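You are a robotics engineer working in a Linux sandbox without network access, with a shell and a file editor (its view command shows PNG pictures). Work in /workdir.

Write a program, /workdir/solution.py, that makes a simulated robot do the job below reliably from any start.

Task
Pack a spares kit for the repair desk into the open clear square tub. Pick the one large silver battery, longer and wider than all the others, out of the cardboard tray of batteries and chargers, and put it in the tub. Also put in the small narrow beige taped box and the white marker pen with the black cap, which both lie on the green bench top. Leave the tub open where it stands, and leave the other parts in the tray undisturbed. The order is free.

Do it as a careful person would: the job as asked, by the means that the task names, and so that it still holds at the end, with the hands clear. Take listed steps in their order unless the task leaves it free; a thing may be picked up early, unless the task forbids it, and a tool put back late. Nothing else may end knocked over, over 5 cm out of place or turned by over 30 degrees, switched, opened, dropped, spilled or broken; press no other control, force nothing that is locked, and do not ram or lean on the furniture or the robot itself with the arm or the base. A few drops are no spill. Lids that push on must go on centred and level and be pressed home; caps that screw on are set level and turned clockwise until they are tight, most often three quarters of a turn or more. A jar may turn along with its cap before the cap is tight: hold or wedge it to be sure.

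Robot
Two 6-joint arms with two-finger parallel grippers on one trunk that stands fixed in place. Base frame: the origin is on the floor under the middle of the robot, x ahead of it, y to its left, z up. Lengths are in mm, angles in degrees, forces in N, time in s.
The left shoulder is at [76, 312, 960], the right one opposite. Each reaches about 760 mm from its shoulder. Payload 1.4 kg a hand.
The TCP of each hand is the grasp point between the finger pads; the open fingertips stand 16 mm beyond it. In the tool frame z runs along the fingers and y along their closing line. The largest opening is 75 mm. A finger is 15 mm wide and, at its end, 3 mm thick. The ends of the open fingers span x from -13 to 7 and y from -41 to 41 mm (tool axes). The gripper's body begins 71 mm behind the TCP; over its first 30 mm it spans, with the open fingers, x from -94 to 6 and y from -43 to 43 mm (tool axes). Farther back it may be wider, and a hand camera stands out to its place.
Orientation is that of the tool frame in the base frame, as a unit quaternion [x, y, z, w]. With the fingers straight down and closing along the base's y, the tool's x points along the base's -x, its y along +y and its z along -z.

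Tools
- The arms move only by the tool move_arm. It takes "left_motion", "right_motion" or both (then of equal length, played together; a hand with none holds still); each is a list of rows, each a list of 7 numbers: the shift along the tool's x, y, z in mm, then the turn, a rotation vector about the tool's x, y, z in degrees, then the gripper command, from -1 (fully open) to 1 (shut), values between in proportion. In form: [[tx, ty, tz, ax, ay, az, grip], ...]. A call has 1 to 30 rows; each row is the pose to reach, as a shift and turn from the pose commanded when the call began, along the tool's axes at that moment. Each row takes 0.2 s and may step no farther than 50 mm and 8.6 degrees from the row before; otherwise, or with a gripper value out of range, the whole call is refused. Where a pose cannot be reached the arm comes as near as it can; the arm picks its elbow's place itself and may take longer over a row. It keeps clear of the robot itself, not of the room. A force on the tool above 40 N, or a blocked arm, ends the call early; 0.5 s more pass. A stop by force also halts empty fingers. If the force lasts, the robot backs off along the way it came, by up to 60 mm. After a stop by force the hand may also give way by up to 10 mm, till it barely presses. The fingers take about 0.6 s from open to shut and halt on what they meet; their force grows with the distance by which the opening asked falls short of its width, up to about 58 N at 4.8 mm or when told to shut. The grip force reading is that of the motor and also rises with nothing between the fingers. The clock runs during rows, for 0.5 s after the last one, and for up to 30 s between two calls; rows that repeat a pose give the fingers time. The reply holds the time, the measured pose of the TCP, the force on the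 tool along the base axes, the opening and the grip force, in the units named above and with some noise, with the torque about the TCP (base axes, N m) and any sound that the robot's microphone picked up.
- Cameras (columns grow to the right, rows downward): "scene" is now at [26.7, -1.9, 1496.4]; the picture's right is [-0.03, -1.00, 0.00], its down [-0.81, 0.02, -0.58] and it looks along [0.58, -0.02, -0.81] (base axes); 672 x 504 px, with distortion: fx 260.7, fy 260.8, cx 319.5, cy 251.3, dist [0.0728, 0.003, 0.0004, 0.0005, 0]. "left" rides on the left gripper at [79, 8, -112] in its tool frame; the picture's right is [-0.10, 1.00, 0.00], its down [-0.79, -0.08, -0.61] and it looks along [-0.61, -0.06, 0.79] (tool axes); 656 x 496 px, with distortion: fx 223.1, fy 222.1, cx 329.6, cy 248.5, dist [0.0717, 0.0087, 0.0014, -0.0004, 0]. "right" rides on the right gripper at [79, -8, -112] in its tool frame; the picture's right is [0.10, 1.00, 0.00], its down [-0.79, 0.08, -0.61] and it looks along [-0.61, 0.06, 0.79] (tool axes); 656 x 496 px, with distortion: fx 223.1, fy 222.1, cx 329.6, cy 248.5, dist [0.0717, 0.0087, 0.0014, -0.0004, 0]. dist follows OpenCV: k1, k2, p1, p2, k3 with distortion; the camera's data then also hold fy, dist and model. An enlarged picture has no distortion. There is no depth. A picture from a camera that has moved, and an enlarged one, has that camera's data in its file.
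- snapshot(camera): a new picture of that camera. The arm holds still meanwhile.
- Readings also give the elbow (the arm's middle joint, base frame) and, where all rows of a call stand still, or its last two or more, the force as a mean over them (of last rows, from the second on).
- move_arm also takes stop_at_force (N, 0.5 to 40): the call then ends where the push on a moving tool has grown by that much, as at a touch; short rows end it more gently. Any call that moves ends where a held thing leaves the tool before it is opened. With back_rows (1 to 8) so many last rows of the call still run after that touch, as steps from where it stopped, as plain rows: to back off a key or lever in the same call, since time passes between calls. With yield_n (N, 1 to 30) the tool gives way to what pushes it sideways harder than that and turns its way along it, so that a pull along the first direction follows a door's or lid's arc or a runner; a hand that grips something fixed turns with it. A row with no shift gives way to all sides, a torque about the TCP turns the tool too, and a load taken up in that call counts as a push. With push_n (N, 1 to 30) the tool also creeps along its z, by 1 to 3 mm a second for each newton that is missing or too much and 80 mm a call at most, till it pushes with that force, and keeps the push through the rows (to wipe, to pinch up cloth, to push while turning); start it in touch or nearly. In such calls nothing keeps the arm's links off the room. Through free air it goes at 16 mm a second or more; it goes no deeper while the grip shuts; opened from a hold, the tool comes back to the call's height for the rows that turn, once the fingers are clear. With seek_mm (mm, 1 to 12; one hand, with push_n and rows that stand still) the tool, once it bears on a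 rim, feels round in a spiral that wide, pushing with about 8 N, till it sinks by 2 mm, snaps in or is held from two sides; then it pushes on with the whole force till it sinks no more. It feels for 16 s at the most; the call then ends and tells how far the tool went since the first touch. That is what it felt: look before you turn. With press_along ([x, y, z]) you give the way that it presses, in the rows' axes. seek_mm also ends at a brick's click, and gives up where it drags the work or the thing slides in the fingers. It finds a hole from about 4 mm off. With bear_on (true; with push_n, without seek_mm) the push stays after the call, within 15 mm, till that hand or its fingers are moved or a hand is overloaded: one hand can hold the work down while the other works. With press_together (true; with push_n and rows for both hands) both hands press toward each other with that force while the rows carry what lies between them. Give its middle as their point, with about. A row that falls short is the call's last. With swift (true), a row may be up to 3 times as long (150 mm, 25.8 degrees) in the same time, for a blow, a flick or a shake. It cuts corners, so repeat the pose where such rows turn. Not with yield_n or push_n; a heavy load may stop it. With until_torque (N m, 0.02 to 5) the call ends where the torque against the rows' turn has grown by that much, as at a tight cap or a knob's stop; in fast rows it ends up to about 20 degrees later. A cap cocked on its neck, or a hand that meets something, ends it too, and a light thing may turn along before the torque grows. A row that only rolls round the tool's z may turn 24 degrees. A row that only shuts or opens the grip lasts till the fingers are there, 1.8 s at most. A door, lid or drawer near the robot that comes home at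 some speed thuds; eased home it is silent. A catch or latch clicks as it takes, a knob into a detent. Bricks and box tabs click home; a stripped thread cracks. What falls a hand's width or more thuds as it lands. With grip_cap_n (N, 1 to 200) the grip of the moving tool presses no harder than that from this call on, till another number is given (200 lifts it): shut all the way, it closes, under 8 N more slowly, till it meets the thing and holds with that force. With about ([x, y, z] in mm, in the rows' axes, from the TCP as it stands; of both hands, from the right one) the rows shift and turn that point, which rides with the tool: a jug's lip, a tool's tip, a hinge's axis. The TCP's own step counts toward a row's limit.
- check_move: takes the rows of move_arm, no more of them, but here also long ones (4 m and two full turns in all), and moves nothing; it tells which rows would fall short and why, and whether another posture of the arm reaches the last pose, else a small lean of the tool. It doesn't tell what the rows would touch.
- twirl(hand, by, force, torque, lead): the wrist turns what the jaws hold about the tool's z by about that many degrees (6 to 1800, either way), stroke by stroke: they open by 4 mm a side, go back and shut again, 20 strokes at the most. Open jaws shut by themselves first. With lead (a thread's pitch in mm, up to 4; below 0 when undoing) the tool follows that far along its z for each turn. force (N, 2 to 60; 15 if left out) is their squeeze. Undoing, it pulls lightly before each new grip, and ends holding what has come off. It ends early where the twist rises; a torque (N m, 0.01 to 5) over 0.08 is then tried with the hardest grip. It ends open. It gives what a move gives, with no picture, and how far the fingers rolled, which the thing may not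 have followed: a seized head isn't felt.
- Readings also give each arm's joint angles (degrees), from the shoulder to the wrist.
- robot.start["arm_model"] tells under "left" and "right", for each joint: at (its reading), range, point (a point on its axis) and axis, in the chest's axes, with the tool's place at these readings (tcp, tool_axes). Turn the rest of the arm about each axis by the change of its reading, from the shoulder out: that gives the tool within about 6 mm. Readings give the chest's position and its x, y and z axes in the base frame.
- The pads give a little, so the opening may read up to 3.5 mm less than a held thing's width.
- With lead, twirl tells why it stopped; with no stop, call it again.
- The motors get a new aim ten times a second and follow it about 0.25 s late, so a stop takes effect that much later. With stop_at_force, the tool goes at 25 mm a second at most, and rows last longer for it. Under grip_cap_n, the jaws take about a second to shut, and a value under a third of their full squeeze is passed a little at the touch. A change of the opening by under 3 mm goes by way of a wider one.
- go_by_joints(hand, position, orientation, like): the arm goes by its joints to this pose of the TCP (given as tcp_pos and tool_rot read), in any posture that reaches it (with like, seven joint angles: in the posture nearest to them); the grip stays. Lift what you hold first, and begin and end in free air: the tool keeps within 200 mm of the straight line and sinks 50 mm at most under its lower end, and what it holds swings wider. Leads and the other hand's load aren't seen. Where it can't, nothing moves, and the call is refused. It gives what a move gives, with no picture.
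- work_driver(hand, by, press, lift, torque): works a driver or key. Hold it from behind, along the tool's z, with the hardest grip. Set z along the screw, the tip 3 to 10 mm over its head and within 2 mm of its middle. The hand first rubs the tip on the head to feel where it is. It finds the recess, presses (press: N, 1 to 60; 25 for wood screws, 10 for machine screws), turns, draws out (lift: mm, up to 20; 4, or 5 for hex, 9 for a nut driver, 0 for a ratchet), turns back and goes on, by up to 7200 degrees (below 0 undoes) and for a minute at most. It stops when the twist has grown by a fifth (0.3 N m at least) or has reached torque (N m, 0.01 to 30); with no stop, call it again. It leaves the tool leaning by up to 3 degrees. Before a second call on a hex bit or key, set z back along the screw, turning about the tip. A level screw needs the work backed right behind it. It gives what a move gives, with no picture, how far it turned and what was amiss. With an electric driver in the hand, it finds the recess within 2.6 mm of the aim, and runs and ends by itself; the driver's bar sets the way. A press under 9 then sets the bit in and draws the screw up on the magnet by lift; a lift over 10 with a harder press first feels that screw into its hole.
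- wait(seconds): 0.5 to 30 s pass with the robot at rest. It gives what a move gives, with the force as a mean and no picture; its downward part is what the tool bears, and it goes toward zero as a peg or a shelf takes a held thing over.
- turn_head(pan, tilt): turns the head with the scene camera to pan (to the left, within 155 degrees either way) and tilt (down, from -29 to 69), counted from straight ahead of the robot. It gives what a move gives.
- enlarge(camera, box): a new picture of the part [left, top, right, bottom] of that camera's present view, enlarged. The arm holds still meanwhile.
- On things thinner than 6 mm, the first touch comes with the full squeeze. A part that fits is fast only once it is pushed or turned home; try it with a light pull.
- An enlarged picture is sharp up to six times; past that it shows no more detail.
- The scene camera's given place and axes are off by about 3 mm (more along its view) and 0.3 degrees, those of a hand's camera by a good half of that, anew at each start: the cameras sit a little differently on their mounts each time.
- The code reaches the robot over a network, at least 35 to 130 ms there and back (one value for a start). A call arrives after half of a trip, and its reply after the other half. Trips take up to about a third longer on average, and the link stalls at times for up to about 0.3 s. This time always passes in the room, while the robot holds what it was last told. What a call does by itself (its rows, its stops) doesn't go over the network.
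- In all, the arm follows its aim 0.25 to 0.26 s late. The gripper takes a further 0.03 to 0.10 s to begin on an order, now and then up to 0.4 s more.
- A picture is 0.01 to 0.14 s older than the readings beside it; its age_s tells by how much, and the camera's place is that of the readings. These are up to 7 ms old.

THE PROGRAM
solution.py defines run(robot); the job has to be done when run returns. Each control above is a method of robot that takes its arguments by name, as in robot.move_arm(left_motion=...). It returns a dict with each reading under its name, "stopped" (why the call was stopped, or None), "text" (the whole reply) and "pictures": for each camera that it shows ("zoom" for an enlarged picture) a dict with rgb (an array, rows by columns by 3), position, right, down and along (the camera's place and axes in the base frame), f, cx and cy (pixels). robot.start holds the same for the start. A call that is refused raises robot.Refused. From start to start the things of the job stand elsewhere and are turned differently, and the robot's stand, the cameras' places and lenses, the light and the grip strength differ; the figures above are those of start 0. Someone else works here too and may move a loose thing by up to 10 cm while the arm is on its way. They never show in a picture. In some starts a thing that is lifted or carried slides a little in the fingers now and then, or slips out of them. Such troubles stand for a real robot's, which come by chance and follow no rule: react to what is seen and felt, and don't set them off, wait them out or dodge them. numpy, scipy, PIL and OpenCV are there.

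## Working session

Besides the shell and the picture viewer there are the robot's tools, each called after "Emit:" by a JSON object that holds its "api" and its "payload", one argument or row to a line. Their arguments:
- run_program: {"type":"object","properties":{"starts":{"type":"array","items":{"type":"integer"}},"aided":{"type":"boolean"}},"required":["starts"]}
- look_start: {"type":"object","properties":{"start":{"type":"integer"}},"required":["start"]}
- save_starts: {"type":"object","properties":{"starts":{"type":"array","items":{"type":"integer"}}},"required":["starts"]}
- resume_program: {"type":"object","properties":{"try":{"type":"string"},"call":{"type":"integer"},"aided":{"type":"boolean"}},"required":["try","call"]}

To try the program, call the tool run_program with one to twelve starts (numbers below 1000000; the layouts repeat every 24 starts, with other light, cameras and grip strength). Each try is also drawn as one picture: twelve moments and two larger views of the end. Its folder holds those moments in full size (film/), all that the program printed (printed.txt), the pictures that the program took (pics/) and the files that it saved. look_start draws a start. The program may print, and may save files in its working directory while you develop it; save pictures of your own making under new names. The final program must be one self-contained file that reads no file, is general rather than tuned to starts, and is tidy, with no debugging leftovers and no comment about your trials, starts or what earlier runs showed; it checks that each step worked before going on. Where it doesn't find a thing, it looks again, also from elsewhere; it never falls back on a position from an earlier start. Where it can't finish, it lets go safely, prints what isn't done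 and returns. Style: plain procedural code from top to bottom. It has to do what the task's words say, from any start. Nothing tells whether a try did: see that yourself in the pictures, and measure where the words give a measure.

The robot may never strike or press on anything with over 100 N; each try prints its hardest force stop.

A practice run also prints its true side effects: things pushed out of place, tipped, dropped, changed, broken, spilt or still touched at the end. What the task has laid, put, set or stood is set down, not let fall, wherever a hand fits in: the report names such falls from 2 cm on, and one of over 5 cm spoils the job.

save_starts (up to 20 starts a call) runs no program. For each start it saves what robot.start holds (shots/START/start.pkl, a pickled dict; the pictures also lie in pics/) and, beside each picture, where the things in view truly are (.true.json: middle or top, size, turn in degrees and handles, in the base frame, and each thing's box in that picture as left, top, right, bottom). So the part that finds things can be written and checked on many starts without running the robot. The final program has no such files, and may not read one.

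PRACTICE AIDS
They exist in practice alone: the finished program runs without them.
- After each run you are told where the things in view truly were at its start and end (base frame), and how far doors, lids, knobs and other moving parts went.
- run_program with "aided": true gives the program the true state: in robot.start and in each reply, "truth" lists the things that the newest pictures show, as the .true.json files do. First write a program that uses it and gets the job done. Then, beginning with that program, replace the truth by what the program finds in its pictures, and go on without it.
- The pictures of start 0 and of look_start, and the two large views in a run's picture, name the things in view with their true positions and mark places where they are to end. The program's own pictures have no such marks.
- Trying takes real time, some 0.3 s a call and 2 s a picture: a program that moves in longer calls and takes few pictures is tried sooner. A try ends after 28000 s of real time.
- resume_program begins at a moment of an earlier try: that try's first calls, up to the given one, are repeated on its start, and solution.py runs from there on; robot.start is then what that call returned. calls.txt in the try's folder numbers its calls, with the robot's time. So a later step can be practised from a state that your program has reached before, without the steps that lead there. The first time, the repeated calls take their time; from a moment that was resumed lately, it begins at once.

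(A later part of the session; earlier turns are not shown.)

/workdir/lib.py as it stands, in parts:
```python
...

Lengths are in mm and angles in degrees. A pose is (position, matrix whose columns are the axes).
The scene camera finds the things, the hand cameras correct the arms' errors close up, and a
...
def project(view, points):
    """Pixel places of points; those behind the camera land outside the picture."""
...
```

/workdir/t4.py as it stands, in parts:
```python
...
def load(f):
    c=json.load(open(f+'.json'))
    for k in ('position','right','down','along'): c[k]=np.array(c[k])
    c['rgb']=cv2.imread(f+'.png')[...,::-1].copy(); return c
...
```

Emit:
{"api": "run_program", "payload": {
  "starts": [20,21,22,23]
}}

```text
start 20: the program ran to its end; ended at 372 s after 145 calls; force stops 0; side effects: none; picture: runs/016_start20/film.png
truly, at the start (base frame, mm): large battery middle [620.0, 356.0, 731.0], turned -92.0 degrees; clear kit tub middle [646.0, -52.0, 770.0], turned -89.0 degrees; narrow taped box middle [414.0, -214.0, 740.0], turned 35.0 degrees; marker pen middle [442.0, 31.0, 729.0], turned 46.0 degrees; small battery middle [416.0, 162.0, 758.0], turned -164.0 degrees; small battery middle [403.0, 171.0, 750.0], turned 159.0 degrees; small battery middle [407.0, 151.0, 743.0], turned -141.0 degrees; small battery middle [418.0, 177.0, 735.0], turned 101.0 degrees; small battery middle [404.0, 209.0, 738.0], turned -161.0 degrees; small battery middle [437.0, 153.0, 728.0], turned -63.0 degrees; small battery middle [391.0, 207.0, 728.0], turned -112.0 degrees; small battery middle [455.0, 207.0, 748.0], turned 24.0 degrees; small battery middle [437.0, 213.0, 735.0], turned -39.0 degrees; small battery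 middle [421.0, 289.0, 753.0], turned 88.0 degrees; small battery middle [429.0, 208.0, 728.0], turned -93.0 degrees; small battery middle [498.0, 163.0, 743.0], turned -36.0 degrees
truly, at the end (base frame, mm): large battery middle [657.0, -63.0, 728.0], turned -173.0 degrees; clear kit tub middle [646.0, -52.0, 770.0], turned -89.0 degrees; narrow taped box middle [648.0, -52.0, 753.0], turned 6.0 degrees; marker pen middle [659.0, -51.0, 781.0], turned 53.0 degrees; fitting guide middle [437.0, 468.0, 755.0], its own corners [[492.0, 519.0, 735.0], [377.0, 516.0, 757.0], [380.0, 417.0, 764.0], [494.0, 419.0, 739.0]], 100% lying open; usb charger middle [490.0, 429.0, 758.0], turned -150.0 degrees; usb charger middle [480.0, 419.0, 737.0], turned -63.0 degrees; small battery middle [410.0, 336.0, 750.0], turned 140.0 degrees; small battery middle [421.0, 351.0, 743.0], turned 77.0 degrees; usb charger middle [492.0, 427.0, 749.0], turned -155.0 degrees; usb charger middle [504.0, 468.0, 742.0], turned -177.0 degrees; small battery middle [417.0, 349.0, 735.0], turned 108.0 degrees; small battery middle [455.0, 340.0, 744.0], turned 1.0 degrees; usb charger middle [511.0, 515.0, 729.0], turned -164.0 degrees; usb charger middle [524.0, 498.0, 740.0], turned -170.0 degrees; usb charger middle [492.0, 393.0, 743.0], turned -150.0 degrees
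truly, parts that move: ring-marked carton tongue turns from 18 (shut) to 108 (open) degrees: 100 at the start, 100 to 100 on the way, 100 at the end; ring-marked carton lid turns from 0 (shut) to 150 (open) degrees: 88 at the start, 88 to 88 on the way, 88 at the end; dot-marked carton bottom plain-side flap turns from 0 (shut) to 120 (open) degrees: 89.9 at the start, 89.9 to 89.9 on the way, 89.9 at the end; dot-marked carton bottom tongue turns from 18 (shut) to 108 (open) degrees: 108 at the start, 108 to 108 on the way, 108 at the end; dot-marked carton bottom lid turns from 0 (shut) to 150 (open) degrees: 90 at the start, 90 to 90 on the way, 90 at the end; dot-marked carton bottom seam-side flap turns from 0 (shut) to 120 (open) degrees: 90 at the start, 90 to 90 on the way, 90 at the end; ring-marked carton plain-side flap turns from 0 (shut) to 120 (open) degrees: 92 at the start, 92 to 92 on the way, 92 at the end; ring-marked carton seam-side flap turns from 0 (shut) to 120 (open) degrees: 92 at the start, 92 to 92 on the way, 92 at the end
Fetching the box: the box has moved.
The battery is in the tub.
The box is in the tub.
The pen is in the tub.

start 21: the program ran to its end; ended at 324 s after 130 calls; force stops 0; side effects: none; picture: runs/016_start21/film.png
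truly, at the start (base frame, mm): large battery middle [570.0, 405.0, 731.0], turned -92.0 degrees; clear kit tub middle [572.0, 44.0, 770.0], turned 178.0 degrees; narrow taped box middle [594.0, -112.0, 740.0], turned 138.0 degrees; marker pen middle [381.0, 89.0, 729.0], turned -168.0 degrees; small battery middle [366.0, 212.0, 758.0], turned -164.0 degrees; small battery middle [353.0, 221.0, 750.0], turned 158.0 degrees; small battery middle [357.0, 201.0, 743.0], turned -141.0 degrees; small battery middle [369.0, 227.0, 735.0], turned 101.0 degrees; small battery middle [355.0, 258.0, 738.0], turned -161.0 degrees; small battery middle [387.0, 203.0, 728.0], turned -63.0 degrees; small battery middle [406.0, 256.0, 748.0], turned 24.0 degrees; small battery middle [341.0, 257.0, 728.0], turned -112.0 degrees; small battery middle [387.0, 263.0, 735.0], turned -39.0 degrees; small battery middle [448.0, 213.0, 743.0], turned -36.0 degrees; small battery middle [379.0, 258.0, 728.0], turned -93.0 degrees; small battery middle [428.0, 251.0, 750.0], turned -126.0 degrees
truly, at the end (base frame, mm): clear kit tub middle [572.0, 44.0, 770.0], turned 178.0 degrees; narrow taped box middle [554.0, 60.0, 753.0], turned 179.0 degrees; marker pen middle [567.0, 54.0, 781.0], turned 136.0 degrees; fitting guide middle [387.0, 518.0, 755.0], its own corners [[442.0, 568.0, 735.0], [327.0, 566.0, 757.0], [330.0, 466.0, 764.0], [445.0, 469.0, 739.0]], 100% lying open; usb charger middle [441.0, 479.0, 758.0], turned -150.0 degrees; small battery middle [360.0, 386.0, 750.0], turned 140.0 degrees; small battery middle [371.0, 400.0, 743.0], turned 77.0 degrees; usb charger middle [430.0, 469.0, 737.0], turned -63.0 degrees; usb charger middle [442.0, 477.0, 749.0],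 turned -155.0 degrees; small battery middle [405.0, 390.0, 744.0], turned 0.0 degrees; small battery middle [367.0, 399.0, 735.0], turned 108.0 degrees; usb charger middle [454.0, 518.0, 742.0], turned -177.0 degrees; small battery middle [369.0, 379.0, 728.0], turned -162.0 degrees; usb charger middle [443.0, 443.0, 743.0], turned -150.0 degrees; usb charger middle [474.0, 547.0, 740.0], turned -170.0 degrees; usb charger middle [461.0, 565.0, 729.0], turned -164.0 degrees
truly, parts that move: dot-marked carton bottom plain-side flap turns from 0 (shut) to 120 (open) degrees: 89.9 at the start, 89.9 to 89.9 on the way, 89.9 at the end; ring-marked carton tongue turns from 18 (shut) to 108 (open) degrees: 100 at the start, 100 to 100 on the way, 100 at the end; ring-marked carton seam-side flap turns from 0 (shut) to 120 (open) degrees: 92 at the start, 92 to 92 on the way, 92 at the end; ring-marked carton lid turns from 0 (shut) to 150 (open) degrees: 88 at the start, 88 to 88 on the way, 88 at the end; ring-marked carton plain-side flap turns from 0 (shut) to 120 (open) degrees: 92 at the start, 92 to 92 on the way, 92 at the end; dot-marked carton bottom tongue turns from 18 (shut) to 108 (open) degrees: 108 at the start, 108 to 108 on the way, 108 at the end; dot-marked carton bottom lid turns from 0 (shut) to 150 (open) degrees: 90 at the start, 90 to 90 on the way, 90 at the end
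The battery is in the tub.
The box is in the tub.
The pen is in the tub.

start 22: the program ran to its end; ended at 331 s after 130 calls; force stops 0; side effects: none; picture: runs/016_start22/film.png
truly, at the start (base frame, mm): large battery middle [620.0, 356.0, 731.0], turned -92.0 degrees; clear kit tub middle [591.0, 0.0, 770.0], turned 1.0 degrees; narrow taped box middle [449.0, -283.0, 740.0], turned -175.0 degrees; marker pen middle [396.0, 39.0, 729.0], turned 39.0 degrees; kit leaflet middle [407.0, 478.0, 753.0], its own corners [[436.0, 520.0, 752.0], [383.0, 524.0, 752.0], [377.0, 436.0, 752.0], [431.0, 433.0, 753.0]], 100% lying open; folded leaflet middle [407.0, 469.0, 752.0], turned -178.0 degrees; folded leaflet middle [408.0, 467.0, 749.0], turned 179.0 degrees; folded leaflet middle [408.0, 472.0, 740.0], turned 177.0 degrees; fitting guide middle [437.0, 468.0, 756.0], its own corners [[491.0, 519.0, 734.0], [377.0, 517.0, 759.0], [379.0, 417.0, 764.0], [494.0, 419.0, 739.0]], 100% lying open; folded leaflet middle [408.0, 470.0, 732.0], turned 179.0 degrees; folded leaflet middle [408.0, 469.0, 728.0], turned 178.0 degrees; small battery middle [410.0, 336.0, 750.0], turned 140.0 degrees; small battery middle [421.0, 351.0, 743.0], turned 77.0 degrees; small battery middle [455.0, 340.0, 744.0], turned 0.0 degrees; small battery middle [417.0, 349.0, 735.0], turned 108.0 degrees; usb charger middle [490.0, 429.0, 758.0], turned -150.0 degrees
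truly, at the end (base frame, mm): large battery middle [612.0, 5.0, 728.0], turned -83.0 degrees; clear kit tub middle [591.0, 0.0, 770.0], turned 1.0 degrees; narrow taped box middle [580.0, 1.0, 750.0], turned -174.0 degrees; marker pen middle [586.0, -4.0, 781.0], turned 42.0 degrees; fitting guide middle [437.0, 468.0, 755.0], its own corners [[491.0, 519.0, 735.0], [377.0, 516.0, 757.0], [380.0, 417.0, 764.0], [494.0, 419.0, 739.0]], 100% lying open; usb charger middle [490.0, 429.0, 758.0], turned -150.0 degrees; small battery middle [409.0, 336.0, 750.0], turned 140.0 degrees; small battery middle [421.0, 351.0, 743.0], turned 77.0 degrees; usb charger middle [480.0, 419.0, 737.0], turned -63.0 degrees; usb charger middle [492.0, 427.0, 749.0], turned -155.0 degrees; usb charger middle [504.0, 468.0, 742.0], turned -177.0 degrees; small battery middle [455.0, 340.0, 744.0], turned 1.0 degrees; small battery middle [417.0, 349.0, 735.0], turned 108.0 degrees; usb charger middle [511.0, 515.0, 729.0], turned -164.0 degrees; small battery middle [418.0, 329.0, 728.0], turned -162.0 degrees; usb charger middle [524.0, 498.0, 740.0], turned -170.0 degrees
truly, parts that move: dot-marked carton bottom plain-side flap turns from 0 (shut) to 120 (open) degrees: 89.9 at the start, 89.9 to 89.9 on the way, 89.9 at the end; ring-marked carton tongue turns from 18 (shut) to 108 (open) degrees: 100 at the start, 100 to 100 on the way, 100 at the end; ring-marked carton seam-side flap turns from 0 (shut) to 120 (open) degrees: 92 at the start, 92 to 92 on the way, 92 at the end
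The battery is in the tub.
The box is in the tub.
The pen is in the tub.

start 23: the program ran to its end; ended at 389 s after 146 calls; force stops 0; side effects: none; picture: runs/016_start23/film.png
truly, at the start (base frame, mm): large battery middle [570.0, 355.0, 731.0], turned -92.0 degrees; clear kit tub middle [618.0, -53.0, 770.0], turned -95.0 degrees; narrow taped box middle [442.0, -167.0, 740.0], turned 172.0 degrees; marker pen middle [372.0, 61.0, 729.0], turned -159.0 degrees; kit leaflet middle [357.0, 478.0, 753.0], its own corners [[387.0, 520.0, 752.0], [333.0, 524.0, 752.0], [327.0, 436.0, 752.0], [381.0, 432.0, 753.0]], 100% lying open; folded leaflet middle [357.0, 469.0, 752.0], turned -178.0 degrees; folded leaflet middle [358.0, 467.0, 749.0], turned 179.0 degrees; fitting guide middle [387.0, 468.0, 756.0], its own corners [[441.0, 518.0, 734.0], [328.0, 517.0, 759.0], [330.0, 417.0, 764.0], [445.0, 419.0, 739.0]], 100% lying open; folded leaflet middle [358.0, 472.0, 740.0], turned 177.0 degrees; folded leaflet middle [357.0, 471.0, 738.0], turned 176.0 degrees; folded leaflet middle [359.0, 470.0, 732.0], turned 179.0 degrees; folded leaflet middle [357.0, 471.0, 729.0], turned -178.0 degrees; folded leaflet middle [358.0, 469.0, 728.0], turned 178.0 degrees; folded leaflet middle [357.0, 468.0, 726.0], turned 180.0 degrees; usb charger middle [441.0, 429.0, 758.0], turned -150.0 degrees; small battery middle [360.0, 336.0, 750.0], turned 140.0 degrees
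truly, at the end (base frame, mm): large battery middle [613.0, -75.0, 728.0], turned 179.0 degrees; clear kit tub middle [618.0, -53.0, 770.0], turned -95.0 degrees; narrow taped box middle [618.0, -33.0, 744.0], turned -178.0 degrees; marker pen middle [620.0, -76.0, 758.0], turned 23.0 degrees; fitting guide middle [387.0, 468.0, 755.0], its own corners [[442.0, 518.0, 735.0], [327.0, 516.0, 756.0], [330.0, 416.0, 764.0], [445.0, 419.0, 739.0]], 100% lying open; usb charger middle [441.0, 429.0, 758.0], turned -150.0 degrees; usb charger middle [442.0, 427.0, 749.0], turned -155.0 degrees; usb charger middle [430.0, 419.0, 737.0], turned -63.0 degrees; usb charger middle [454.0, 468.0, 742.0], turned -177.0 degrees; small battery middle [360.0, 336.0, 750.0], turned 140.0 degrees; small battery middle [371.0, 350.0, 743.0], turned 77.0 degrees; usb charger middle [461.0, 515.0, 729.0], turned -164.0 degrees; usb charger middle [474.0, 497.0, 740.0], turned -169.0 degrees; small battery middle [405.0, 340.0, 744.0], turned 1.0 degrees; small battery middle [367.0, 349.0, 735.0], turned 108.0 degrees; usb charger middle [443.0, 393.0, 743.0], turned -150.0 degrees
truly, parts that move: dot-marked carton bottom plain-side flap turns from 0 (shut) to 120 (open) degrees: 89.9 at the start, 89.9 to 89.9 on the way, 89.9 at the end; ring-marked carton tongue turns from 18 (shut) to 108 (open) degrees: 100 at the start, 100 to 100 on the way, 100 at the end; ring-marked carton lid turns from 0 (shut) to 150 (open) degrees: 88 at the start, 88 to 88 on the way, 88 at the end; dot-marked carton bottom tongue turns from 18 (shut) to 108 (open) degrees: 108 at the start, 108 to 108 on the way, 108 at the end; dot-marked carton bottom lid turns from 0 (shut) to 150 (open) degrees: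 90 at the start, 90 to 90 on the way, 90 at the end; dot-marked carton bottom seam-side flap turns from 0 (shut) to 120 (open) degrees: 90 at the start, 90 to 90 on the way, 90 at the end; ring-marked carton plain-side flap turns from 0 (shut) to 120 (open) degrees: 92 at the start, 92 to 92 on the way, 92 at the end
Fetching the box: the box has moved.
The battery is in the tub.
The box is in the tub.
The pen is in the tub.
```

```bash
cd /workdir && ls runs/016_start21/pics | tr '\n' ' ' | cut -c1-700; cat > tubs.py <<'EOF'
import sys,json,glob
from lib import *
rows=[]
for a in sys.argv[1:]:
    r,x,y=a.split(','); c=np.array([float(x),float(y),765.]); ims=[]
    for f in sorted(glob.glob(f'runs/{r}/pics/*zoom*.png'))[1::2]:
        j=json.load(open(f[:-4]+'.json')); v={k:(np.array(w) if isinstance(w,list) else w) for k,w in j.items()}
        if 'f' not in v: v['f']=v['fx']
        u=project(v,c); h=115*v['f']/np.linalg.norm(c-v['position']); k=150/h
        im=cv2.warpAffine(cv2.imread(f),np.array([[k,0,150-k*u[0]],[0,k,150-k*u[1]]]),(300,300),flags=cv2.INTER_CUBIC)
        cv2.putText(im,r+' '+f.split('/')[-1][:3],(3,14),0,0.5,(0,255,255),1); ims.append(im)
    rows.append(np.hstack([ims[1],ims[-2],ims[-1]]))
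if len(rows)%2: rows.append(rows[0]*0)
cv2.imwrite('v/a.png',np.vstack([np.hstack(rows[i:i+2]) for i in range(0,len(rows),2)]))
EOF
python3 tubs.py 016_start20,646,-52 016_start21,572,44 016_start22,591,0 016_start23,618,-53
```

```text
000_left.json 000_left.png 000_right.json 000_right.png 000_scene.json 000_scene.png 014_scene.json 014_scene.png 015_zoom.json 015_zoom.png 016_zoom.json 016_zoom.png 022_left.json 022_left.png 026_left.json 026_left.png 029_left.json 029_left.png 035_left.json 035_left.png 042_left.json 042_left.png 046_left.json 046_left.png 066_scene.json 066_scene.png 067_zoom.json 067_zoom.png 068_zoom.json 068_zoom.png 072_right.json 072_right.png 075_right.json 075_right.png 079_right.json 079_right.png 083_right.json 083_right.png 089_right.json 089_right.png 093_right.json 093_right.png 110_scene.json 110_scene.png 111_zoom.json 111_zoom.png 112_zoom.json 112_zoom.png 117_left.json 117_left.png 120
```

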